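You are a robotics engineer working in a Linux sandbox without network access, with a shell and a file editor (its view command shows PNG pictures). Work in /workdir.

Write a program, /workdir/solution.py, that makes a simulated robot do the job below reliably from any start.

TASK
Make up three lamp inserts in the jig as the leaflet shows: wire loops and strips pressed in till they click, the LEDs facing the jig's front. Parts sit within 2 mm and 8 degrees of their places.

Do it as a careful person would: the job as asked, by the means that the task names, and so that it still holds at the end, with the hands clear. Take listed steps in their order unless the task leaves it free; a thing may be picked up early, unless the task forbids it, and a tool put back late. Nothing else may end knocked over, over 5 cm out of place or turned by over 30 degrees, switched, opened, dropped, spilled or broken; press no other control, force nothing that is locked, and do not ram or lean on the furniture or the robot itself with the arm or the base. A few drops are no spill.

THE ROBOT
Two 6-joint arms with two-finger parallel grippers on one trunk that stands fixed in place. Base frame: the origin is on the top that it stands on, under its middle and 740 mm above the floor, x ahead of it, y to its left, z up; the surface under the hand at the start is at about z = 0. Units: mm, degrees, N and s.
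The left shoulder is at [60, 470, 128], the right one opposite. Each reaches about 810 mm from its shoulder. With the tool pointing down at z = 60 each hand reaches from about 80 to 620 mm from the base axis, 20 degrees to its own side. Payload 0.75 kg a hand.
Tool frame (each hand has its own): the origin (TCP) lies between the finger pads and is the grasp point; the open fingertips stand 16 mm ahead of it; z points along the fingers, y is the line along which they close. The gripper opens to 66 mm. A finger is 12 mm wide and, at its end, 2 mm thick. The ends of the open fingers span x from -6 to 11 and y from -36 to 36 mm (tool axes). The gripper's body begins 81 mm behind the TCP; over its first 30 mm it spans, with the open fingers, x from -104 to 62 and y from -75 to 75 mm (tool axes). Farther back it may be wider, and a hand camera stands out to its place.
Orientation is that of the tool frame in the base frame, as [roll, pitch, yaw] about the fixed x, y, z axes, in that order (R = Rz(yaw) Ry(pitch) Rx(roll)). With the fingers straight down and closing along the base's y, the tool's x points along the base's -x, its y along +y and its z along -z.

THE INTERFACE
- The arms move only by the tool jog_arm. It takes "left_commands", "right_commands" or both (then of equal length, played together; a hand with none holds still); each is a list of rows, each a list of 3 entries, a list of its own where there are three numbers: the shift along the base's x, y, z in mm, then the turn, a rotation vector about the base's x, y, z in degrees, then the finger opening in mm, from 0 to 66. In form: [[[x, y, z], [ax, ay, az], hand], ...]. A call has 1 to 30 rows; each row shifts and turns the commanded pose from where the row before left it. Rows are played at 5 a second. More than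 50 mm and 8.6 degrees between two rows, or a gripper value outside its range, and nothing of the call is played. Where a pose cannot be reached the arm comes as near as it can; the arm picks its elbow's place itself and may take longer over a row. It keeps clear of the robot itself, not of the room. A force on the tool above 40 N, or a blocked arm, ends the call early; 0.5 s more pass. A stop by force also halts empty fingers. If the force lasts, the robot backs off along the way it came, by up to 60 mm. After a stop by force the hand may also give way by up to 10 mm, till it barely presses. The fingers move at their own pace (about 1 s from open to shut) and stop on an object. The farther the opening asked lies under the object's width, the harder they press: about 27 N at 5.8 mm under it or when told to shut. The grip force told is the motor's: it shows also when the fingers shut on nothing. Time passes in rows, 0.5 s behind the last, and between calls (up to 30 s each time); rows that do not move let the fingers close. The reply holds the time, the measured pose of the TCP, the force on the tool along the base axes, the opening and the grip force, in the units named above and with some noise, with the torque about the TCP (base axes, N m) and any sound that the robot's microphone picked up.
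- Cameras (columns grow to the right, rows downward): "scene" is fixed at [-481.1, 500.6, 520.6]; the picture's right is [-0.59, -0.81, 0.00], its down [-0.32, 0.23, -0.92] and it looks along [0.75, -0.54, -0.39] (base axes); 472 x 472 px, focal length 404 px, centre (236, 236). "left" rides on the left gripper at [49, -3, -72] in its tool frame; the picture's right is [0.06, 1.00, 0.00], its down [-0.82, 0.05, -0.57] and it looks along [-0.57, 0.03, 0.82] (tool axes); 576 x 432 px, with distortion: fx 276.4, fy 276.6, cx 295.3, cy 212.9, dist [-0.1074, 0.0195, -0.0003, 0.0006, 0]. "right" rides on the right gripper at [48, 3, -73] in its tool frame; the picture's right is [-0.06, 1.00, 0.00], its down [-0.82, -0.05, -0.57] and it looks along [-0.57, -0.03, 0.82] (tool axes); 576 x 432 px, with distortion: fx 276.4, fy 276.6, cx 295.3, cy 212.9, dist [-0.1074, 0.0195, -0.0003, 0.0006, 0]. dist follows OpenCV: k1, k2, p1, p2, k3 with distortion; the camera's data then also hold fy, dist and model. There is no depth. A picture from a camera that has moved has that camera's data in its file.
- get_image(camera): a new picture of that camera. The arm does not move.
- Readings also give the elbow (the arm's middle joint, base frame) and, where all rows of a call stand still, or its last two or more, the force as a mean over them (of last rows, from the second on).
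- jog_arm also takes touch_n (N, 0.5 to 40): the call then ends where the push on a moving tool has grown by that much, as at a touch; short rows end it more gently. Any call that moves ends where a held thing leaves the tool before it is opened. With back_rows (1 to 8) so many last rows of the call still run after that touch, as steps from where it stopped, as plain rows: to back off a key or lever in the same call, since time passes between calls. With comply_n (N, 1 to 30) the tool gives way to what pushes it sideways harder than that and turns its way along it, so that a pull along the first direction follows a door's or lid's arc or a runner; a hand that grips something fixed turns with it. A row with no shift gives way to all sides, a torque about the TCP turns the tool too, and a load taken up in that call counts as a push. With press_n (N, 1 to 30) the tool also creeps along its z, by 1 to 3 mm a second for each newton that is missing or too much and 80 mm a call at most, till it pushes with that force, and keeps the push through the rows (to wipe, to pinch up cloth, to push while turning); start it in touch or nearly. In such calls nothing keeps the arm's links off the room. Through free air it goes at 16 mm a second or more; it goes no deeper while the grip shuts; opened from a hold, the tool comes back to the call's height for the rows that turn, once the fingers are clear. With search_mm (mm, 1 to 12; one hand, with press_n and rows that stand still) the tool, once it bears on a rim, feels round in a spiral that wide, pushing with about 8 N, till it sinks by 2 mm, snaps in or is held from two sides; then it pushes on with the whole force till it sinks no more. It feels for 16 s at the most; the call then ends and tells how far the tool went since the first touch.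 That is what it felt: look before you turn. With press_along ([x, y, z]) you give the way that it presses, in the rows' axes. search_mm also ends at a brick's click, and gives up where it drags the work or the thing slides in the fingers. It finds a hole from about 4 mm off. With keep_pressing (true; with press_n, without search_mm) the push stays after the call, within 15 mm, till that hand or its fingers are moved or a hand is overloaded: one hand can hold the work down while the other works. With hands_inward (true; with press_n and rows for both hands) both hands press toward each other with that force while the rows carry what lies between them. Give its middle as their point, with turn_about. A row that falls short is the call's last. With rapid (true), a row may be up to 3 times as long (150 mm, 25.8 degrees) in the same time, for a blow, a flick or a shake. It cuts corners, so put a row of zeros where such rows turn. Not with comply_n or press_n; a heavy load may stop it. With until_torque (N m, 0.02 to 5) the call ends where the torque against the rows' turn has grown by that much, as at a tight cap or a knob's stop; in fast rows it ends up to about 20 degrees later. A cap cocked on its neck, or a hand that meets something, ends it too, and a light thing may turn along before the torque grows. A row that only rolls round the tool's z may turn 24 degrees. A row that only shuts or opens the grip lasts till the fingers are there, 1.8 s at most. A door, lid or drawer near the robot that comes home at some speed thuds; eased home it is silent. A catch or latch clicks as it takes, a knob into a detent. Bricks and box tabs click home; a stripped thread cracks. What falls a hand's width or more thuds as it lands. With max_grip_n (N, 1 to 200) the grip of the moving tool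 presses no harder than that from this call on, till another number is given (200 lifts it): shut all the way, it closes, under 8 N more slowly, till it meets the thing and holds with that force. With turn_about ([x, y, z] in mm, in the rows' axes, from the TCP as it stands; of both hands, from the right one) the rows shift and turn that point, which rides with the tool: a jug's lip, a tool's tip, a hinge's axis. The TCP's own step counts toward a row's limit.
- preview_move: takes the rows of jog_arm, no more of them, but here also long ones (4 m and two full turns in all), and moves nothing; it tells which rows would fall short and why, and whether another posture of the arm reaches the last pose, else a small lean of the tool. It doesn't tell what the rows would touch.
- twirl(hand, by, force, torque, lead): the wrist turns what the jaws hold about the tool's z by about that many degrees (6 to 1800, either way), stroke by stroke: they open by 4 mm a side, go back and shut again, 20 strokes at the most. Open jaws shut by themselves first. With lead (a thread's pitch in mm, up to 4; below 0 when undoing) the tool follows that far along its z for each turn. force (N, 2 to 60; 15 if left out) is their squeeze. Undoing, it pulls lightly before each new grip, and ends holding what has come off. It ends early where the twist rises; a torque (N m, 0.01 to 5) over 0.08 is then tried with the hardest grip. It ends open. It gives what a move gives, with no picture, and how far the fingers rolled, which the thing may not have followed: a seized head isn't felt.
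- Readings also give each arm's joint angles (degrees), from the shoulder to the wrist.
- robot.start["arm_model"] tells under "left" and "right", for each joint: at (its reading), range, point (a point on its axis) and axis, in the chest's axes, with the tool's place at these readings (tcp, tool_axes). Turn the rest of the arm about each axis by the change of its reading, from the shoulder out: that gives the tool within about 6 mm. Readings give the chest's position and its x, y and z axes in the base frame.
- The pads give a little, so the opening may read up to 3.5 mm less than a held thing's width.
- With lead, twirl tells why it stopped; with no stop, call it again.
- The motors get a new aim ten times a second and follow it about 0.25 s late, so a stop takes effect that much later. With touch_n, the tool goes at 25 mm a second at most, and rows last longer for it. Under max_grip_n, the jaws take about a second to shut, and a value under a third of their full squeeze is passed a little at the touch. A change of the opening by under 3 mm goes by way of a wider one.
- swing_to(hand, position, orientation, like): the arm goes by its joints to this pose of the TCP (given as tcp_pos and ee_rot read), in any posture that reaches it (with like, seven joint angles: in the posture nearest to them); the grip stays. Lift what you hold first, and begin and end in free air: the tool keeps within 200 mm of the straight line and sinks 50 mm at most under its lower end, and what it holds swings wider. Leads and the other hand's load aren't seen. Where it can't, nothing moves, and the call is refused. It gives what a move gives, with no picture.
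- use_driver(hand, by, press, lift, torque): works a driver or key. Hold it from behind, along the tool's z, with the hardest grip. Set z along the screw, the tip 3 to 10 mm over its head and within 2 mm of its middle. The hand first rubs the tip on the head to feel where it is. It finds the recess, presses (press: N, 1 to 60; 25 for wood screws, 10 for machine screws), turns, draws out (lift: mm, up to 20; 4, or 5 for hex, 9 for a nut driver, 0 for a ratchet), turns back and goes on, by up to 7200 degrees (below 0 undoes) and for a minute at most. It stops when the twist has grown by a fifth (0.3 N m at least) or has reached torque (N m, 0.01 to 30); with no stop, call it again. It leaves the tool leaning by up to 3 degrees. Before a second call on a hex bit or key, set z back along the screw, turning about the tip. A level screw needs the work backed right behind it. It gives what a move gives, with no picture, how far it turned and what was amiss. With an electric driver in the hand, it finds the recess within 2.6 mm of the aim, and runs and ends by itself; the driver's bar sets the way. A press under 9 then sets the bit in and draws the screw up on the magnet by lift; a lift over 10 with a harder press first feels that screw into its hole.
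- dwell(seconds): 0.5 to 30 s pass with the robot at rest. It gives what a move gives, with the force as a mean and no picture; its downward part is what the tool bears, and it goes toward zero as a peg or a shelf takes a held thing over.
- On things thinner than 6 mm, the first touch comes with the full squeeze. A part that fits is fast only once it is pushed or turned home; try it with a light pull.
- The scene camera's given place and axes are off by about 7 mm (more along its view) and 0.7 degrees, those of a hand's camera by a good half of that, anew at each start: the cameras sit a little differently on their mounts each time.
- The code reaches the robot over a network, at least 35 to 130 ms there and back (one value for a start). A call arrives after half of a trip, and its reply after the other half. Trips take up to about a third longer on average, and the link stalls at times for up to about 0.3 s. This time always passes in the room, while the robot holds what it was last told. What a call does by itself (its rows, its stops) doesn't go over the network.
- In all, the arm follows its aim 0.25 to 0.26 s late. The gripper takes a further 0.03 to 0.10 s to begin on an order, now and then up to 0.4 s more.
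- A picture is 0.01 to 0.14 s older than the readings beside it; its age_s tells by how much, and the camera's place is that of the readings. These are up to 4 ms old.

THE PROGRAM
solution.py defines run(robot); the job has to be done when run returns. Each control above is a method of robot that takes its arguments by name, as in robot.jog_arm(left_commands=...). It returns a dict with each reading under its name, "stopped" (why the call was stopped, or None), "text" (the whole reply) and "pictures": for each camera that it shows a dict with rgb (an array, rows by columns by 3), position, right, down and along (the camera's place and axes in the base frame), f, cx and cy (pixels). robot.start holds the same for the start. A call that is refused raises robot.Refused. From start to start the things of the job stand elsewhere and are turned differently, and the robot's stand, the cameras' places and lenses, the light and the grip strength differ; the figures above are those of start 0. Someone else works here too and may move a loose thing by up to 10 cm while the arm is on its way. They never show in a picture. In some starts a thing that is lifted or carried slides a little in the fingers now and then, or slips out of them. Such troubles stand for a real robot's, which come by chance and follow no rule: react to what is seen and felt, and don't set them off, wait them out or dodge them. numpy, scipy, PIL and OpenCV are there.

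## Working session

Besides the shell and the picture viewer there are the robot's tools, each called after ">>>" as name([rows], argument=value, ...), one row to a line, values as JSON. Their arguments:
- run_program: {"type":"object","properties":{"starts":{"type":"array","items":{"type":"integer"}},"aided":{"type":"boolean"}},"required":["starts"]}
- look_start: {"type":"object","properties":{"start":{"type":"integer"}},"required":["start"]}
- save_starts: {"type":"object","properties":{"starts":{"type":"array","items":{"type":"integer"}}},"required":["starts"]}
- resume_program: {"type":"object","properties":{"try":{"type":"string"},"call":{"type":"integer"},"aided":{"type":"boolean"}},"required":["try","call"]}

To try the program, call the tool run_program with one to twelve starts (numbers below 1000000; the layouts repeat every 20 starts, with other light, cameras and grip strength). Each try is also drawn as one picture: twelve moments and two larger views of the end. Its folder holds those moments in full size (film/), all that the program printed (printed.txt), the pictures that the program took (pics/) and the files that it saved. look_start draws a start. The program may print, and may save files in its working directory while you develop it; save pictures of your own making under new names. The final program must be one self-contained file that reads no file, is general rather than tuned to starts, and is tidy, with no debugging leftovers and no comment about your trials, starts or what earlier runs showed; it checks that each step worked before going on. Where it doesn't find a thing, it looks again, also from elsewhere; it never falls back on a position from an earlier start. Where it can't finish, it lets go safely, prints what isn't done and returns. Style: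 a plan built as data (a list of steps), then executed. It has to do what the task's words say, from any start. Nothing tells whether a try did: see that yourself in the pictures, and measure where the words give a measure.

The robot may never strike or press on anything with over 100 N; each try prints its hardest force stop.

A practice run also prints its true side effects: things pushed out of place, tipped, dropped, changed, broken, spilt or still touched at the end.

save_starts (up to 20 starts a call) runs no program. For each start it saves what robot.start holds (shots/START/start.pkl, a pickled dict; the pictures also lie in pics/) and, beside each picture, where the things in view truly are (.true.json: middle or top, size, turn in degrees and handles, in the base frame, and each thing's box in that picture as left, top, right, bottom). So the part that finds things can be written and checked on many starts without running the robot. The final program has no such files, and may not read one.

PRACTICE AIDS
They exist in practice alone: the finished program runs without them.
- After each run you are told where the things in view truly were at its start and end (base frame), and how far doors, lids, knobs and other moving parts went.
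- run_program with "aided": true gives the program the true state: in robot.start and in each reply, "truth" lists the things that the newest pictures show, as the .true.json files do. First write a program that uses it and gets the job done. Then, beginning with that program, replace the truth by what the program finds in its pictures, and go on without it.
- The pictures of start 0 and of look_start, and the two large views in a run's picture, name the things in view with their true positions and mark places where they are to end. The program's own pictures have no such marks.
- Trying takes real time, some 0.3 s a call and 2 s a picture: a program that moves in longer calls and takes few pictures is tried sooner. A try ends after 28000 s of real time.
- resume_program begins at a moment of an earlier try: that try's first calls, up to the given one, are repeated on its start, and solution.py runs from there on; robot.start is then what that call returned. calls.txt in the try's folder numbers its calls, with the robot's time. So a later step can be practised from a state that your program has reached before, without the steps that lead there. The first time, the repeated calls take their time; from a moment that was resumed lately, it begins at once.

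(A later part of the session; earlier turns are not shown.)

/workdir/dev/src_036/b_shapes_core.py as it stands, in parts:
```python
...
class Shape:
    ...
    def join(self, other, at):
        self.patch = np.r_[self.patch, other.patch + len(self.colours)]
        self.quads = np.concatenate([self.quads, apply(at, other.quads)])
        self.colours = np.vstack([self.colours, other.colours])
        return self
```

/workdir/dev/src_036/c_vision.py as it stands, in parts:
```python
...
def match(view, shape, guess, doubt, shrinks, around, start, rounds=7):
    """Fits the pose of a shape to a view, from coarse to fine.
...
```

>>> run_program(starts=[100,101,102,103,104,105,106,107,108,109,110,111])

```text
start 100: the program ran to its end; ended at 479 s after 349 calls; force stops 0; side effects: none; picture: runs/036_start100/film.png
truly, at the start (base frame, mm): switch cap middle [193.0, 202.0, 11.0], turned -19.0 degrees; switch cap middle [97.0, 8.0, 11.0], turned 22.0 degrees; switch cap middle [232.0, 391.0, 11.0], turned -173.0 degrees; wire loop middle [239.0, -229.0, 24.0], turned -90.0 degrees; wire loop middle [239.0, -274.0, 24.0], turned -90.0 degrees; light strip middle [367.0, 348.0, 156.0], turned 180.0 degrees; wire loop middle [239.0, -319.0, 24.0], turned -90.0 degrees; wire loop middle [291.0, -229.0, 24.0], turned -90.0 degrees; light strip middle [367.0, 290.0, 156.0], turned -180.0 degrees; wire loop middle [291.0, -274.0, 24.0], turned -90.0 degrees; wire loop middle [291.0, -321.0, 24.0], turned -90.0 degrees; light strip middle [367.0, 232.0, 156.0], turned -180.0 degrees; led stick middle [357.0, -532.0, 44.0], turned -90.0 degrees; battery middle [313.0, -532.0, 35.0], turned -90.0 degrees; insert leaflet middle [498.0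, -73.0, 133.0], turned -74.0 degrees; white knob middle [220.0, -510.0, 8.0], turned -90.0 degrees
truly, at the end (base frame, mm): switch cap middle [266.0, -90.0, 23.0], turned 180.0 degrees; switch cap middle [267.0, 0.0, 23.0], turned 180.0 degrees; switch cap middle [266.0, 90.0, 23.0], turned -180.0 degrees; wire loop middle [282.0, 0.0, 28.0], turned 0.0 degrees; wire loop middle [257.0, 90.0, 28.0], turned -1.0 degrees; light strip middle [269.0, -90.0, 169.0], turned 180.0 degrees; wire loop middle [281.0, 90.0, 28.0], turned 1.0 degrees; wire loop middle [257.0, -90.0, 28.0], turned -1.0 degrees; light strip middle [270.0, 0.0, 169.0], turned -180.0 degrees; wire loop middle [281.0, -90.0, 28.0], turned 2.0 degrees; wire loop middle [258.0, 0.0, 28.0], turned -1.0 degrees; light strip middle [269.0, 90.0, 169.0], turned -179.0 degrees; led stick middle [357.0, -532.0, 44.0], turned -90.0 degrees; battery middle [313.0, -532.0, 35.0], turned -90.0 degrees; led stick middle [357.0, -580.0, 44.0], turned -90.0 degrees; battery middle [313.0, -580.0, 35.0], turned -90.0 degrees
All three inserts are made up.
calls 349 pics 97 wall 860 cpu 82

start 101: the program ran to its end; ended at 556 s after 407 calls; force stops 0; side effects: none; picture: runs/036_start101/film.png
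truly, at the start (base frame, mm): switch cap middle [329.0, 74.0, 11.0], turned -2.0 degrees; switch cap middle [93.0, -14.0, 11.0], turned 83.0 degrees; switch cap middle [230.0, 325.0, 11.0], turned 64.0 degrees; light strip middle [317.0, 398.0, 156.0], turned 180.0 degrees; wire loop middle [241.0, -179.0, 24.0], turned -90.0 degrees; light strip middle [317.0, 340.0, 156.0], turned 180.0 degrees; wire loop middle [241.0, -224.0, 24.0], turned -90.0 degrees; light strip middle [317.0, 282.0, 156.0], turned 180.0 degrees; insert leaflet middle [485.0, -47.0, 133.0], turned -94.0 degrees; led stick middle [307.0, -482.0, 44.0], turned -90.0 degrees; led stick middle [307.0, -530.0, 44.0], turned -90.0 degrees; battery middle [263.0, -482.0, 35.0], turned -90.0 degrees; battery middle [263.0, -530.0, 35.0], turned -90.0 degrees; led stick middle [307.0, -578.0, 44.0], turned -90.0 degrees; black knob middle [170.0, -520.0, 8.0], turned -90.0 degrees; lantern leaflet middle [484.0, -780.0, 133.0], turned -90.0 degrees
truly, at the end (base frame, mm): switch cap middle [217.0, -40.0, 23.0], turned 178.0 degrees; switch cap middle [217.0, 140.0, 23.0], turned 177.0 degrees; switch cap middle [217.0, 50.0, 23.0], turned 179.0 degrees; wire loop middle [207.0, 50.0, 28.0], turned -2.0 degrees; wire loop middle [231.0, 139.0, 28.0], turned 0.0 degrees; light strip middle [219.0, -40.0, 169.0], turned 179.0 degrees; wire loop middle [231.0, 50.0, 28.0], turned 2.0 degrees; wire loop middle [207.0, -40.0, 28.0], turned -3.0 degrees; light strip middle [219.0, 50.0, 169.0], turned 179.0 degrees; wire loop middle [207.0, 140.0, 28.0], turned -5.0 degrees; wire loop middle [231.0, -41.0, 28.0], turned 0.0 degrees; light strip middle [219.0, 140.0, 169.0], turned 178.0 degrees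; led stick middle [307.0, -482.0, 44.0], turned -90.0 degrees; battery middle [263.0, -482.0, 35.0], turned -90.0 degrees; led stick middle [307.0, -530.0, 44.0], turned -90.0 degrees; battery middle [263.0, -530.0, 35.0], turned -90.0 degrees
All three inserts are made up.
calls 407 pics 103 wall 976 cpu 84

start 102: the program ran to its end; ended at 536 s after 373 calls; force stops 0; side effects: none; picture: runs/036_start102/film.png
truly, at the start (base frame, mm): switch cap middle [397.0, 291.0, 11.0], turned 128.0 degrees; switch cap middle [99.0, 306.0, 11.0], turned -38.0 degrees; switch cap middle [92.0, 127.0, 11.0], turned 89.0 degrees; wire loop middle [189.0, -179.0, 24.0], turned -90.0 degrees; wire loop middle [189.0, -224.0, 24.0], turned -90.0 degrees; light strip middle [317.0, 398.0, 156.0], turned 180.0 degrees; wire loop middle [189.0, -269.0, 24.0], turned -90.0 degrees; wire loop middle [241.0, -179.0, 24.0], turned -90.0 degrees; light strip middle [317.0, 340.0, 156.0], turned 180.0 degrees; wire loop middle [241.0, -224.0, 24.0], turned -90.0 degrees; wire loop middle [241.0, -271.0, 24.0], turned -90.0 degrees; light strip middle [317.0, 282.0, 156.0], turned 180.0 degrees; insert leaflet middle [466.0, -102.0, 133.0], turned -81.0 degrees; led stick middle [307.0, -482.0, 44.0], turned -90.0 degrees; battery middle [263.0, -482.0, 35.0], turned -90.0 degrees; white knob middle [170.0, -460.0, 8.0], turned -90.0 degrees
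truly, at the end (base frame, mm): switch cap middle [217.0, 50.0, 23.0], turned -179.0 degrees; switch cap middle [217.0, 140.0, 23.0], turned 179.0 degrees; switch cap middle [217.0, -40.0, 23.0], turned -179.0 degrees; wire loop middle [207.0, 50.0, 28.0], turned 4.0 degrees; wire loop middle [231.0, 140.0, 28.0], turned 1.0 degrees; light strip middle [219.0, -40.0, 169.0], turned -179.0 degrees; wire loop middle [231.0, 50.0, 28.0], turned -1.0 degrees; wire loop middle [207.0, -40.0, 28.0], turned 0.0 degrees; light strip middle [219.0, 50.0, 169.0], turned 179.0 degrees; wire loop middle [207.0, 140.0, 28.0], turned -4.0 degrees; wire loop middle [231.0, -40.0, 28.0], turned 3.0 degrees; light strip middle [219.0, 140.0, 169.0], turned 179.0 degrees; led stick middle [307.0, -482.0, 44.0], turned -90.0 degrees; battery middle [263.0, -482.0, 35.0], turned -90.0 degrees; led stick middle [307.0, -530.0, 44.0], turned -90.0 degrees; battery middle [263.0, -530.0, 35.0], turned -90.0 degrees
All three inserts are made up.
calls 373 pics 101 wall 920 cpu 92

start 103: the program ran to its end; ended at 502 s after 357 calls; force stops 0; side effects: none; picture: runs/036_start103/film.png
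truly, at the start (base frame, mm): switch cap middle [165.0, 75.0, 11.0], turned -120.0 degrees; switch cap middle [156.0, 170.0, 11.0], turned 171.0 degrees; switch cap middle [182.0, 258.0, 11.0], turned -70.0 degrees; wire loop middle [239.0, -229.0, 24.0], turned -90.0 degrees; wire loop middle [239.0, -274.0, 24.0], turned -90.0 degrees; light strip middle [367.0, 348.0, 156.0], turned 180.0 degrees; wire loop middle [239.0, -319.0, 24.0], turned -90.0 degrees; wire loop middle [291.0, -229.0, 24.0], turned -90.0 degrees; light strip middle [367.0, 290.0, 156.0], turned -180.0 degrees; wire loop middle [291.0, -274.0, 24.0], turned -90.0 degrees; wire loop middle [291.0, -321.0, 24.0], turned -90.0 degrees; light strip middle [367.0, 232.0, 156.0], turned -180.0 degrees; led stick middle [357.0, -532.0, 44.0], turned -90.0 degrees; battery middle [313.0, -532.0, 35.0], turned -90.0 degrees; white knob middle [220.0, -510.0, 8.0], turned -90.0 degrees; led stick middle [357.0, -580.0, 44.0], turned -90.0 degrees
truly, at the end (base frame, mm): switch cap middle [267.0, -90.0, 23.0], turned 178.0 degrees; switch cap middle [266.0, 90.0, 23.0], turned 179.0 degrees; switch cap middle [266.0, 0.0, 23.0], turned 179.0 degrees; wire loop middle [281.0, 0.0, 28.0], turned 3.0 degrees; wire loop middle [257.0, 91.0, 28.0], turned -2.0 degrees; light strip middle [269.0, -90.0, 169.0], turned 179.0 degrees; wire loop middle [281.0, 90.0, 28.0], turned 3.0 degrees; wire loop middle [257.0, -90.0, 28.0], turned -1.0 degrees; light strip middle [269.0, 0.0, 169.0], turned 178.0 degrees; wire loop middle [281.0, -91.0, 28.0], turned 2.0 degrees; wire loop middle [257.0, 1.0, 28.0], turned -2.0 degrees; light strip middle [269.0, 90.0, 169.0], turned 178.0 degrees; led stick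 middle [357.0, -532.0, 44.0], turned -90.0 degrees; battery middle [313.0, -532.0, 35.0], turned -90.0 degrees; led stick middle [357.0, -580.0, 44.0], turned -90.0 degrees; battery middle [313.0, -580.0, 35.0], turned -90.0 degrees
All three inserts are made up.
calls 357 pics 97 wall 889 cpu 79

start 104: the program ran to its end; ended at 551 s after 375 calls; force stops 0; side effects: none; picture: runs/036_start104/film.png
truly, at the start (base frame, mm): switch cap middle [346.0, 219.0, 11.0], turned 146.0 degrees; switch cap middle [241.0, 549.0, 11.0], turned 97.0 degrees; switch cap middle [140.0, 122.0, 11.0], turned -55.0 degrees; wire loop middle [239.0, -79.0, 24.0], turned -90.0 degrees; wire loop middle [239.0, -124.0, 24.0], turned -90.0 degrees; light strip middle [367.0, 498.0, 156.0], turned 180.0 degrees; wire loop middle [239.0, -169.0, 24.0], turned -90.0 degrees; wire loop middle [291.0, -79.0, 24.0], turned -90.0 degrees; light strip middle [367.0, 440.0, 156.0], turned 180.0 degrees; wire loop middle [291.0, -124.0, 24.0], turned -90.0 degrees; wire loop middle [291.0, -171.0, 24.0], turned -90.0 degrees; light strip middle [367.0, 382.0, 156.0], turned 180.0 degrees; insert leaflet middle [518.0, 5.0, 133.0], turned -98.0 degrees; led stick middle [357.0, -382.0, 44.0], turned -90.0 degrees; battery middle [313.0, -382.0, 35.0], turned -90.0 degrees; white knob middle [220.0, -360.0, 8.0], turned -90.0 degrees
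truly, at the end (base frame, mm): switch cap middle [266.0, 240.0, 23.0], turned 179.0 degrees; switch cap middle [267.0, 150.0, 23.0], turned 180.0 degrees; switch cap middle [267.0, 60.0, 23.0], turned -179.0 degrees; wire loop middle [281.0, 240.0, 28.0], turned -1.0 degrees; wire loop middle [281.0, 150.0, 28.0], turned 0.0 degrees; light strip middle [269.0, 60.0, 169.0], turned -178.0 degrees; wire loop middle [281.0, 61.0, 28.0], turned -1.0 degrees; wire loop middle [257.0, 241.0, 28.0], turned -1.0 degrees; light strip middle [269.0, 150.0, 169.0], turned 180.0 degrees; wire loop middle [257.0, 150.0, 28.0], turned -3.0 degrees; wire loop middle [257.0, 60.0, 28.0], turned 0.0 degrees; light strip middle [269.0, 240.0, 169.0], turned 180.0 degrees; led stick middle [357.0, -382.0, 44.0], turned -90.0 degrees; led stick middle [357.0, -430.0, 44.0], turned -90.0 degrees; battery middle [313.0, -382.0, 35.0], turned -90.0 degrees; led stick middle [357.0, -478.0, 44.0], turned -90.0 degrees
All three inserts are made up.
calls 375 pics 101 wall 916 cpu 84

start 105: the program ran to its end; ended at 551 s after 376 calls; force stops 0; side effects: none; picture: runs/036_start105/film.png
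truly, at the start (base frame, mm): switch cap middle [309.0, 425.0, 11.0], turned -142.0 degrees; switch cap middle [122.0, 2.0, 11.0], turned -25.0 degrees; wire loop middle [239.0, -229.0, 24.0], turned -90.0 degrees; wire loop middle [239.0, -274.0, 24.0], turned -90.0 degrees; light strip middle [367.0, 348.0, 156.0], turned 180.0 degrees; wire loop middle [239.0, -319.0, 24.0], turned -90.0 degrees; wire loop middle [291.0, -229.0, 24.0], turned -90.0 degrees; light strip middle [367.0, 290.0, 156.0], turned 180.0 degrees; wire loop middle [291.0, -274.0, 24.0], turned -90.0 degrees; wire loop middle [291.0, -321.0, 24.0], turned -90.0 degrees; light strip middle [367.0, 232.0, 156.0], turned 180.0 degrees; insert leaflet middle [519.0, -23.0, 133.0], turned -105.0 degrees; led stick middle [357.0, -532.0, 44.0], turned -90.0 degrees; battery middle [313.0, -532.0, 35.0], turned -90.0 degrees; white knob middle [220.0, -510.0, 8.0], turned -90.0 degrees; led stick middle [357.0, -580.0, 44.0], turned -90.0 degrees
truly, at the end (base frame, mm): switch cap middle [266.0, 90.0, 23.0], turned -180.0 degrees; switch cap middle [266.0, -90.0, 23.0], turned 179.0 degrees; switch cap middle [267.0, 0.0, 23.0], turned 180.0 degrees; wire loop middle [281.0, 0.0, 28.0], turned 0.0 degrees; wire loop middle [257.0, 90.0, 28.0], turned 0.0 degrees; light strip middle [269.0, -90.0, 169.0], turned 179.0 degrees; wire loop middle [281.0, 90.0, 28.0], turned 0.0 degrees; wire loop middle [257.0, -89.0, 28.0], turned 0.0 degrees; light strip middle [269.0, 0.0, 169.0], turned -180.0 degrees; wire loop middle [281.0, -90.0, 28.0], turned 2.0 degrees; wire loop middle [257.0, 0.0, 28.0], turned -1.0 degrees; light strip middle [269.0, 90.0, 169.0], turned -180.0 degrees; led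 stick middle [357.0, -532.0, 44.0], turned -90.0 degrees; battery middle [313.0, -532.0, 35.0], turned -90.0 degrees; led stick middle [357.0, -580.0, 44.0], turned -90.0 degrees; battery middle [313.0, -580.0, 35.0], turned -90.0 degrees
cap in the left ring: the left arm was stopped: stopped in row 10 (left hand): the held thing left the tool; the commanded pose is now the measured one
All three inserts are made up.
calls 376 pics 102 wall 918 cpu 87

start 106: the program ran to its end; ended at 499 s after 354 calls; force stops 0; side effects: none; picture: runs/036_start106/film.png
truly, at the start (base frame, mm): switch cap middle [216.0, 164.0, 11.0], turned -124.0 degrees; switch cap middle [337.0, 358.0, 11.0], turned -159.0 degrees; switch cap middle [279.0, 454.0, 11.0], turned -11.0 degrees; wire loop middle [289.0, -179.0, 24.0], turned -90.0 degrees; wire loop middle [289.0, -224.0, 24.0], turned -90.0 degrees; light strip middle [417.0, 398.0, 156.0], turned 180.0 degrees; wire loop middle [289.0, -269.0, 24.0], turned -90.0 degrees; wire loop middle [341.0, -179.0, 24.0], turned -90.0 degrees; light strip middle [417.0, 340.0, 156.0], turned -180.0 degrees; wire loop middle [341.0, -224.0, 24.0], turned -90.0 degrees; wire loop middle [341.0, -271.0, 24.0], turned -90.0 degrees; light strip middle [417.0, 282.0, 156.0], turned -180.0 degrees; insert leaflet middle [553.0, 23.0, 133.0], turned -79.0 degrees; battery middle [363.0, -482.0, 35.0], turned -90.0 degrees; led stick middle [407.0, -482.0, 44.0], turned -90.0 degrees; white knob middle [270.0, -460.0, 8.0], turned -90.0 degrees
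truly, at the end (base frame, mm): switch cap middle [317.0, 140.0, 23.0], turned 180.0 degrees; switch cap middle [317.0, 50.0, 23.0], turned 178.0 degrees; switch cap middle [317.0, -40.0, 23.0], turned -180.0 degrees; wire loop middle [307.0, 50.0, 28.0], turned -4.0 degrees; wire loop middle [332.0, 140.0, 28.0], turned 2.0 degrees; light strip middle [319.0, -40.0, 169.0], turned 180.0 degrees; wire loop middle [331.0, 49.0, 28.0], turned 0.0 degrees; wire loop middle [307.0, -40.0, 28.0], turned 1.0 degrees; light strip middle [319.0, 50.0, 169.0], turned 178.0 degrees; wire loop middle [308.0, 140.0, 28.0], turned 0.0 degrees; wire loop middle [331.0, -40.0, 28.0], turned 0.0 degrees; light strip middle [320.0, 140.0, 169.0], turned 180.0 degrees; led stick middle [407.0, -482.0, 44.0], turned -90.0 degrees; battery middle [363.0, -482.0, 35.0], turned -90.0 degrees; led stick middle [407.0, -530.0, 44.0], turned -90.0 degrees; battery middle [363.0, -530.0, 35.0], turned -90.0 degrees
cap in the right ring: the cap isn't seen where it was
All three inserts are made up.
calls 354 pics 99 wall 901 cpu 84

start 107: the program ran to its end; ended at 537 s after 388 calls; force stops 0; side effects: none; picture: runs/036_start107/film.png
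truly, at the start (base frame, mm): switch cap middle [338.0, 368.0, 11.0], turned -137.0 degrees; switch cap middle [107.0, 269.0, 11.0], turned -2.0 degrees; switch cap middle [190.0, 153.0, 11.0], turned -69.0 degrees; wire loop middle [289.0, -229.0, 24.0], turned -90.0 degrees; wire loop middle [289.0, -274.0, 24.0], turned -90.0 degrees; light strip middle [417.0, 348.0, 156.0], turned 180.0 degrees; wire loop middle [289.0, -319.0, 24.0], turned -90.0 degrees; wire loop middle [341.0, -229.0, 24.0], turned -90.0 degrees; light strip middle [417.0, 290.0, 156.0], turned 180.0 degrees; wire loop middle [341.0, -274.0, 24.0], turned -90.0 degrees; wire loop middle [341.0, -321.0, 24.0], turned -90.0 degrees; light strip middle [417.0, 232.0, 156.0], turned 180.0 degrees; insert leaflet middle [547.0, -48.0, 133.0], turned -89.0 degrees; led stick middle [407.0, -532.0, 44.0], turned -90.0 degrees; battery middle [363.0, -532.0, 35.0], turned -90.0 degrees; white knob middle [270.0, -510.0, 8.0], turned -90.0 degrees
truly, at the end (base frame, mm): switch cap middle [317.0, 90.0, 23.0], turned -177.0 degrees; switch cap middle [317.0, 0.0, 23.0], turned 179.0 degrees; switch cap middle [317.0, -90.0, 23.0], turned 179.0 degrees; wire loop middle [307.0, 0.0, 28.0], turned 0.0 degrees; wire loop middle [331.0, 91.0, 28.0], turned 0.0 degrees; light strip middle [319.0, -90.0, 169.0], turned 180.0 degrees; wire loop middle [331.0, 0.0, 28.0], turned 0.0 degrees; wire loop middle [307.0, -90.0, 28.0], turned -1.0 degrees; light strip middle [319.0, 0.0, 169.0], turned -179.0 degrees; wire loop middle [307.0, 90.0, 28.0], turned 3.0 degrees; wire loop middle [331.0, -90.0, 28.0], turned 0.0 degrees; light strip middle [319.0, 90.0, 169.0], turned -179.0 degrees; led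 stick middle [407.0, -532.0, 44.0], turned -90.0 degrees; battery middle [363.0, -532.0, 35.0], turned -90.0 degrees; white knob middle [270.0, -510.0, 8.0], turned -90.0 degrees; led stick middle [407.0, -580.0, 44.0], turned -90.0 degrees
All three inserts are made up.
calls 388 pics 99 wall 924 cpu 85

start 108: the program ran to its end; ended at 542 s after 394 calls; force stops 0; side effects: none; picture: runs/036_start108/film.png
truly, at the start (base frame, mm): switch cap middle [179.0, 67.0, 11.0], turned -101.0 degrees; switch cap middle [553.0, 399.0, 11.0], turned -70.0 degrees; switch cap middle [169.0, 142.0, 11.0], turned -160.0 degrees; wire loop middle [289.0, -129.0, 24.0], turned -90.0 degrees; wire loop middle [289.0, -174.0, 24.0], turned -90.0 degrees; light strip middle [417.0, 448.0, 156.0], turned 180.0 degrees; wire loop middle [289.0, -219.0, 24.0], turned -90.0 degrees; wire loop middle [341.0, -129.0, 24.0], turned -90.0 degrees; light strip middle [417.0, 390.0, 156.0], turned 180.0 degrees; wire loop middle [341.0, -174.0, 24.0], turned -90.0 degrees; light strip middle [417.0, 332.0, 156.0], turned 180.0 degrees; insert leaflet middle [562.0, 72.0, 133.0], turned -92.0 degrees; led stick middle [407.0, -432.0, 44.0], turned -90.0 degrees; battery middle [363.0, -432.0, 35.0], turned -90.0 degrees; white knob middle [270.0, -410.0, 8.0], turned -90.0 degrees; led stick middle [407.0, -480.0, 44.0], turned -90.0 degrees
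truly, at the end (base frame, mm): switch cap middle [317.0, 190.0, 23.0], turned 179.0 degrees; switch cap middle [316.0, 100.0, 23.0], turned 179.0 degrees; switch cap middle [316.0, 10.0, 23.0], turned -180.0 degrees; wire loop middle [331.0, 10.0, 28.0], turned -1.0 degrees; wire loop middle [331.0, 190.0, 28.0], turned -4.0 degrees; light strip middle [319.0, 10.0, 169.0], turned -179.0 degrees; wire loop middle [307.0, 100.0, 28.0], turned -3.0 degrees; wire loop middle [331.0, 100.0, 28.0], turned 1.0 degrees; light strip middle [319.0, 100.0, 169.0], turned -179.0 degrees; wire loop middle [307.0, 191.0, 28.0], turned 0.0 degrees; wire loop middle [307.0, 10.0, 28.0], turned 1.0 degrees; light strip middle [319.0, 190.0, 169.0], turned 179.0 degrees; led stick middle [407.0, -432.0, 44.0], turned -90.0 degrees; battery middle [363.0, -432.0, 35.0], turned -90.0 degrees; led stick middle [407.0, -480.0, 44.0], turned -90.0 degrees; battery middle [363.0, -480.0, 35.0], turned -90.0 degrees
All three inserts are made up.
calls 394 pics 107 wall 925 cpu 87

start 109: the program ran to its end; ended at 520 s after 362 calls; force stops 0; side effects: none; picture: runs/036_start109/film.png
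truly, at the start (base frame, mm): switch cap middle [148.0, 154.0, 11.0], turned 15.0 degrees; switch cap middle [468.0, 431.0, 11.0], turned -90.0 degrees; switch cap middle [190.0, 415.0, 11.0], turned 179.0 degrees; wire loop middle [239.0, -129.0, 24.0], turned -90.0 degrees; wire loop middle [239.0, -174.0, 24.0], turned -90.0 degrees; light strip middle [367.0, 448.0, 156.0], turned 180.0 degrees; wire loop middle [239.0, -219.0, 24.0], turned -90.0 degrees; wire loop middle [291.0, -129.0, 24.0], turned -90.0 degrees; light strip middle [367.0, 390.0, 156.0], turned 180.0 degrees; wire loop middle [291.0, -174.0, 24.0], turned -90.0 degrees; wire loop middle [291.0, -221.0, 24.0], turned -90.0 degrees; light strip middle [367.0, 332.0, 156.0], turned 180.0 degrees; insert leaflet middle [546.0, 138.0, 133.0], turned -90.0 degrees; led stick middle [357.0, -432.0, 44.0], turned -90.0 degrees; battery middle [313.0, -432.0, 35.0], turned -90.0 degrees; led stick middle [357.0, -480.0, 44.0], turned -90.0 degrees
truly, at the end (base frame, mm): switch cap middle [267.0, 10.0, 23.0], turned 178.0 degrees; switch cap middle [267.0, 190.0, 23.0], turned -179.0 degrees; switch cap middle [266.0, 100.0, 23.0], turned -178.0 degrees; wire loop middle [257.0, 100.0, 28.0], turned 1.0 degrees; wire loop middle [281.0, 191.0, 28.0], turned 0.0 degrees; light strip middle [269.0, 10.0, 169.0], turned 178.0 degrees; wire loop middle [281.0, 100.0, 28.0], turned 4.0 degrees; wire loop middle [257.0, 10.0, 28.0], turned 0.0 degrees; light strip middle [269.0, 100.0, 169.0], turned -179.0 degrees; wire loop middle [257.0, 190.0, 28.0], turned 2.0 degrees; wire loop middle [281.0, 9.0, 28.0], turned -1.0 degrees; light strip middle [269.0, 190.0, 169.0], turned -179.0 degrees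; led stick middle [357.0, -432.0, 44.0], turned -90.0 degrees; battery middle [313.0, -432.0, 35.0], turned -90.0 degrees; led stick middle [357.0, -480.0, 44.0], turned -90.0 degrees; battery middle [313.0, -480.0, 35.0], turned -90.0 degrees
All three inserts are made up.
calls 362 pics 99 wall 911 cpu 94

start 110: the program ran to its end; ended at 552 s after 387 calls; force stops 0; side effects: none; picture: runs/036_start110/film.png
truly, at the start (base frame, mm): switch cap middle [419.0, 145.0, 11.0], turned 151.0 degrees; switch cap middle [332.0, 291.0, 11.0], turned 103.0 degrees; switch cap middle [439.0, 229.0, 11.0], turned -80.0 degrees; wire loop middle [289.0, -129.0, 24.0], turned -90.0 degrees; wire loop middle [289.0, -174.0, 24.0], turned -90.0 degrees; light strip middle [417.0, 448.0, 156.0], turned 180.0 degrees; wire loop middle [289.0, -219.0, 24.0], turned -90.0 degrees; wire loop middle [341.0, -129.0, 24.0], turned -90.0 degrees; light strip middle [417.0, 390.0, 156.0], turned 180.0 degrees; wire loop middle [341.0, -174.0, 24.0], turned -90.0 degrees; wire loop middle [341.0, -221.0, 24.0], turned -90.0 degrees; light strip middle [417.0, 332.0, 156.0], turned 180.0 degrees; insert leaflet middle [591.0, 163.0, 133.0], turned -92.0 degrees; battery middle [363.0, -432.0, 35.0], turned -90.0 degrees; white knob middle [270.0, -410.0, 8.0], turned -90.0 degrees; battery middle [363.0, -480.0, 35.0], turned -90.0 degrees
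truly, at the end (base frame, mm): switch cap middle [317.0, 190.0, 23.0], turned 180.0 degrees; switch cap middle [317.0, 10.0, 23.0], turned 179.0 degrees; switch cap middle [317.0, 100.0, 23.0], turned -178.0 degrees; wire loop middle [331.0, 10.0, 28.0], turned 1.0 degrees; wire loop middle [331.0, 190.0, 28.0], turned 3.0 degrees; light strip middle [319.0, 10.0, 169.0], turned 179.0 degrees; wire loop middle [331.0, 101.0, 28.0], turned 3.0 degrees; wire loop middle [307.0, 10.0, 28.0], turned -1.0 degrees; light strip middle [319.0, 100.0, 169.0], turned -180.0 degrees; wire loop middle [307.0, 190.0, 28.0], turned -1.0 degrees; wire loop middle [307.0, 100.0, 28.0], turned 2.0 degrees; light strip middle [319.0, 190.0, 169.0], turned 180.0 degrees; led stick middle [407.0, -432.0, 44.0], turned -90.0 degrees; battery middle [363.0, -432.0, 35.0], turned -90.0 degrees; led stick middle [407.0, -480.0, 44.0], turned -90.0 degrees; battery middle [363.0, -480.0, 35.0], turned -90.0 degrees
cap in the left ring: the cap isn't seen where it was
All three inserts are made up.
calls 387 pics 99 wall 916 cpu 86

start 111: the program ran to its end; ended at 534 s after 370 calls; force stops 0; side effects: none; picture: runs/036_start111/film.png
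truly, at the start (base frame, mm): switch cap middle [564.0, 252.0, 11.0], turned 65.0 degrees; switch cap middle [415.0, 70.0, 11.0], turned 17.0 degrees; switch cap middle [183.0, -50.0, 11.0], turned 122.0 degrees; wire loop middle [289.0, -229.0, 24.0], turned -90.0 degrees; wire loop middle [289.0, -274.0, 24.0], turned -90.0 degrees; light strip middle [417.0, 348.0, 156.0], turned 180.0 degrees; wire loop middle [289.0, -319.0, 24.0], turned -90.0 degrees; wire loop middle [341.0, -229.0, 24.0], turned -90.0 degrees; light strip middle [417.0, 290.0, 156.0], turned 180.0 degrees; wire loop middle [341.0, -274.0, 24.0], turned -90.0 degrees; wire loop middle [341.0, -321.0, 24.0], turned -90.0 degrees; light strip middle [417.0, 232.0, 156.0], turned 180.0 degrees; led stick middle [407.0, -532.0, 44.0], turned -90.0 degrees; battery middle [363.0, -532.0, 35.0], turned -90.0 degrees; led stick middle [407.0, -580.0, 44.0], turned -90.0 degrees; battery middle [363.0, -580.0, 35.0], turned -90.0 degrees
truly, at the end (base frame, mm): switch cap middle [317.0, 0.0, 23.0], turned 179.0 degrees; switch cap middle [316.0, 90.0, 23.0], turned 178.0 degrees; switch cap middle [317.0, -90.0, 23.0], turned 180.0 degrees; wire loop middle [331.0, 0.0, 28.0], turned 1.0 degrees; wire loop middle [331.0, 90.0, 28.0], turned 0.0 degrees; light strip middle [319.0, -90.0, 169.0], turned 179.0 degrees; wire loop middle [307.0, 91.0, 28.0], turned -1.0 degrees; wire loop middle [307.0, -90.0, 28.0], turned 0.0 degrees; light strip middle [319.0, 0.0, 169.0], turned 179.0 degrees; wire loop middle [331.0, -90.0, 28.0], turned 0.0 degrees; wire loop middle [307.0, 1.0, 28.0], turned -2.0 degrees; light strip middle [319.0, 90.0, 169.0], turned 179.0 degrees; led stick middle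 [407.0, -532.0, 44.0], turned -90.0 degrees; battery middle [363.0, -532.0, 35.0], turned -90.0 degrees; white knob middle [270.0, -510.0, 8.0], turned -90.0 degrees; led stick middle [407.0, -580.0, 44.0], turned -90.0 degrees
cap in the right ring: the cap isn't seen where it was
All three inserts are made up.
calls 370 pics 99 wall 934 cpu 86
```

```bash
cd /workdir; for s in 105 106 110 111; do echo $s; grep -E "turning|spot|\] cap |TROUBLE|see cap False|chosen cap" runs/036_start$s/notes.txt | sed 's/  */ /g; s/prior.*//' | cut -c1-120; done
cat > dev/stats.py <<'EOF'
import sys,glob,re,collections
for f in sorted(glob.glob(f'/workdir/runs/{sys.argv[1]}*/notes.txt')):
    t=open(f).read(); steps=re.split(r'\n(?=\[\d+\] == )',t)
    out=[]
    for s in steps[1:]:
        k=re.match(r'\[(\d+)\] == (\d+)',s); calls=re.findall(r'^\[(\d+)\]',s,re.M)
        n=int(calls[-1])-int(k[1]); e=len(re.findall(r'\] eased',s)); pops=len(re.findall(r"heard .*pop",s))
        force=max([0]+[int(x) for x in re.findall(r'\] press (\d+)',s)])
        miss=len(re.findall(r'see \w+( rack)? False',s))
        if e>1 or pops or force>12 or n>45: out.append(f'{k[2]}:n{n}/e{e}/f{force}'+(f'/pop{pops}' if pops else '')+(f'/m{miss}' if miss else ''))
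    print(f.split('/')[-2][4:],' '.join(out),'| miss',len(re.findall(r'see \w+( rack)? False',t)),'TROUBLES',t.count('TROUBLE'))
EOF
python3 dev/stats.py 036; python3 dev/stats.py 032
```

```text
105
[18] cap 0.81 0.84 0.84 [311.99 428.23 0.03] [-0. -0. 1.] -140.55
[18] cap 0.90 0.87 0.87 [118.61 228.57 -0.75] [ 0.01 -0. 1. ] -153.86
[18] cap 0.73 0.83 0.83 [121.78 4.21 0.97] [-0. -0. 1.] -24.47
[18] chosen cap 0.29 right [121.61 4.77 0. ] 6.36 0.24
[53] chosen cap 0.27 left [312.38 427.2 0. ] 6.36 0.24
[61] TROUBLE the left arm was stopped: stopped in row 10 (left hand): the held thing left the tool; the commanded pose i
[66] cap 0.79 0.86 0.86 [291.51 396.05 5.71] [-0.01 -0.01 1. ] -147.63
[66] chosen cap 0.27 left [287.57 395.53 0.01] 6.36 0.24
[88] chosen cap 0.20 left [118.69 227.88 -0. ] 25.50 0.04
106
[18] cap 0.91 0.88 0.88 [212.86 168.05 -1.94] [-0. 0. 1.] -123.42
[18] cap 0.89 0.85 0.85 [334.12 359.92 -1.59] [-0.01 0. 1. ] -159.48
[18] cap 0.83 0.84 0.84 [271.97 455.84 -0.03] [-0. 0. 1.] -11.03
[18] chosen cap 0.30 left [212.88 168.28 -0. ] 6.36 0.24
[20] see cap False -0.51 inn [ 6.32 15.81 9.53 2.14 -0.73 1.3 ] 
[20] see cap False -0.38 inn [-6.69 11.93 9.08 -0.34 0.3 0.3 ] 
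[20] TROUBLE the cap isn't seen where it was
[23] cap 0.78 0.85 0.85 [213.58 267.37 3.02] [-0.02 -0.01 1. ] -120.76
[23] chosen cap 0.30 left [271.92 455.8 -0. ] 6.36 0.24
[48] chosen cap 0.27 left [213.78 266.81 0.03] 6.36 0.24
[69] chosen cap 0.20 left [333.97 360.2 -0. ] 25.50 0.04
110
[18] cap 0.92 0.77 0.77 [331.58 287.84 -0.25] [-0. -0.01 1. ] 105.04
[18] cap 0.92 0.81 0.81 [418.04 141.88 1.25] [-0. 0. 1.] 151.20
[18] cap 0.88 0.76 0.76 [436.45 229.49 0.12] [ 0. -0. 1.] -77.64
[18] chosen cap 0.27 left [331.51 287.76 -0. ] 6.36 0.24
[42] chosen cap 0.27 left [418.43 141.62 0. ] 6.36 0.24
[44] see cap False -1.00 inn [-8.77 6.55 5.16 1.21 1.65 -6.13] 
[44] see cap False -0.83 inn [-9.52 10.36 5.38 0.32 1.84 -9.85] 
[44] TROUBLE the cap isn't seen where it was
[47] cap 0.73 0.80 0.80 [402.58 65.68 5.93] [-0. 0. 1.] 161.66
[47] chosen cap 0.26 left [403.85 62.34 0.02] 6.36 0.24
[73] chosen cap 0.20 left [436.51 229.3 0. ] 25.50 0.04
111
[18] cap 0.93 0.89 0.89 [407.68 72.44 -0.24] [-0.01 0.01 1. ] 17.18
[18] cap 0.88 0.85 0.85 [181.19 -52.12 0.78] [-0. -0.01 1. ] 124.06
[18] cap 0.65 0.75 0.75 [555.18 253.95 1.77] [-0. 0. 1.] 67.98
[18] chosen cap 0.27 right [181.17 -51.84 0. ] 6.36 0.24
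[20] see cap False -0.81 inn [ 11.67 -10.75 6.73 -1.68 -1.56 -2.26] 
[20] see cap False -0.73 inn [-10.49 -10.52 3.32 -0.84 -0.24 10.97] 
[20] TROUBLE the cap isn't seen where it was
[23] cap 0.93 0.81 0.81 [ 205.28 -134.42 0.66] [0.02 0.01 1. ] 119.11
[23] chosen cap 0.27 right [ 205.64 -134.27 0. ] 6.36 0.24
[54] chosen cap 0.27 left [407.89 72.9 0. ] 6.36 0.24
[79] chosen cap 2.99 left [556.55 254.49 0. ] 25.50 1.96
start100  | miss 4 TROUBLES 0
start101 4:n58/e2/f12/m2 | miss 3 TROUBLES 0
start102 3:n44/e2/f3 | miss 3 TROUBLES 0
start103 5:n27/e1/f3/pop1 | miss 1 TROUBLES 0
start104 1:n58/e3/f6 | miss 4 TROUBLES 0
start105  | miss 4 TROUBLES 1
start106  | miss 3 TROUBLES 1
start107 10:n38/e2/f3/pop1/m2 | miss 3 TROUBLES 0
start108 1:n68/e3/f6/m2 | miss 6 TROUBLES 0
start109  | miss 2 TROUBLES 0
start110  | miss 4 TROUBLES 1
start111  | miss 7 TROUBLES 1
start41 1:n59/e3/f6 | miss 0 TROUBLES 0
start50  | miss 5 TROUBLES 0
start52  | miss 10 TROUBLES 0
start54  | miss 3 TROUBLES 3
start60  | miss 4 TROUBLES 0
start62 3:n45/e2/f3 | miss 14 TROUBLES 0
start65 2:n68/e4/f6 | miss 6 TROUBLES 0
start67  | miss 4 TROUBLES 0
start73 12:n40/e2/f3/pop1 | miss 6 TROUBLES 0
start75  | miss 8 TROUBLES 0
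start76  | miss 7 TROUBLES 0
start77 1:n29/e2/f6 | miss 3 TROUBLES 1
```

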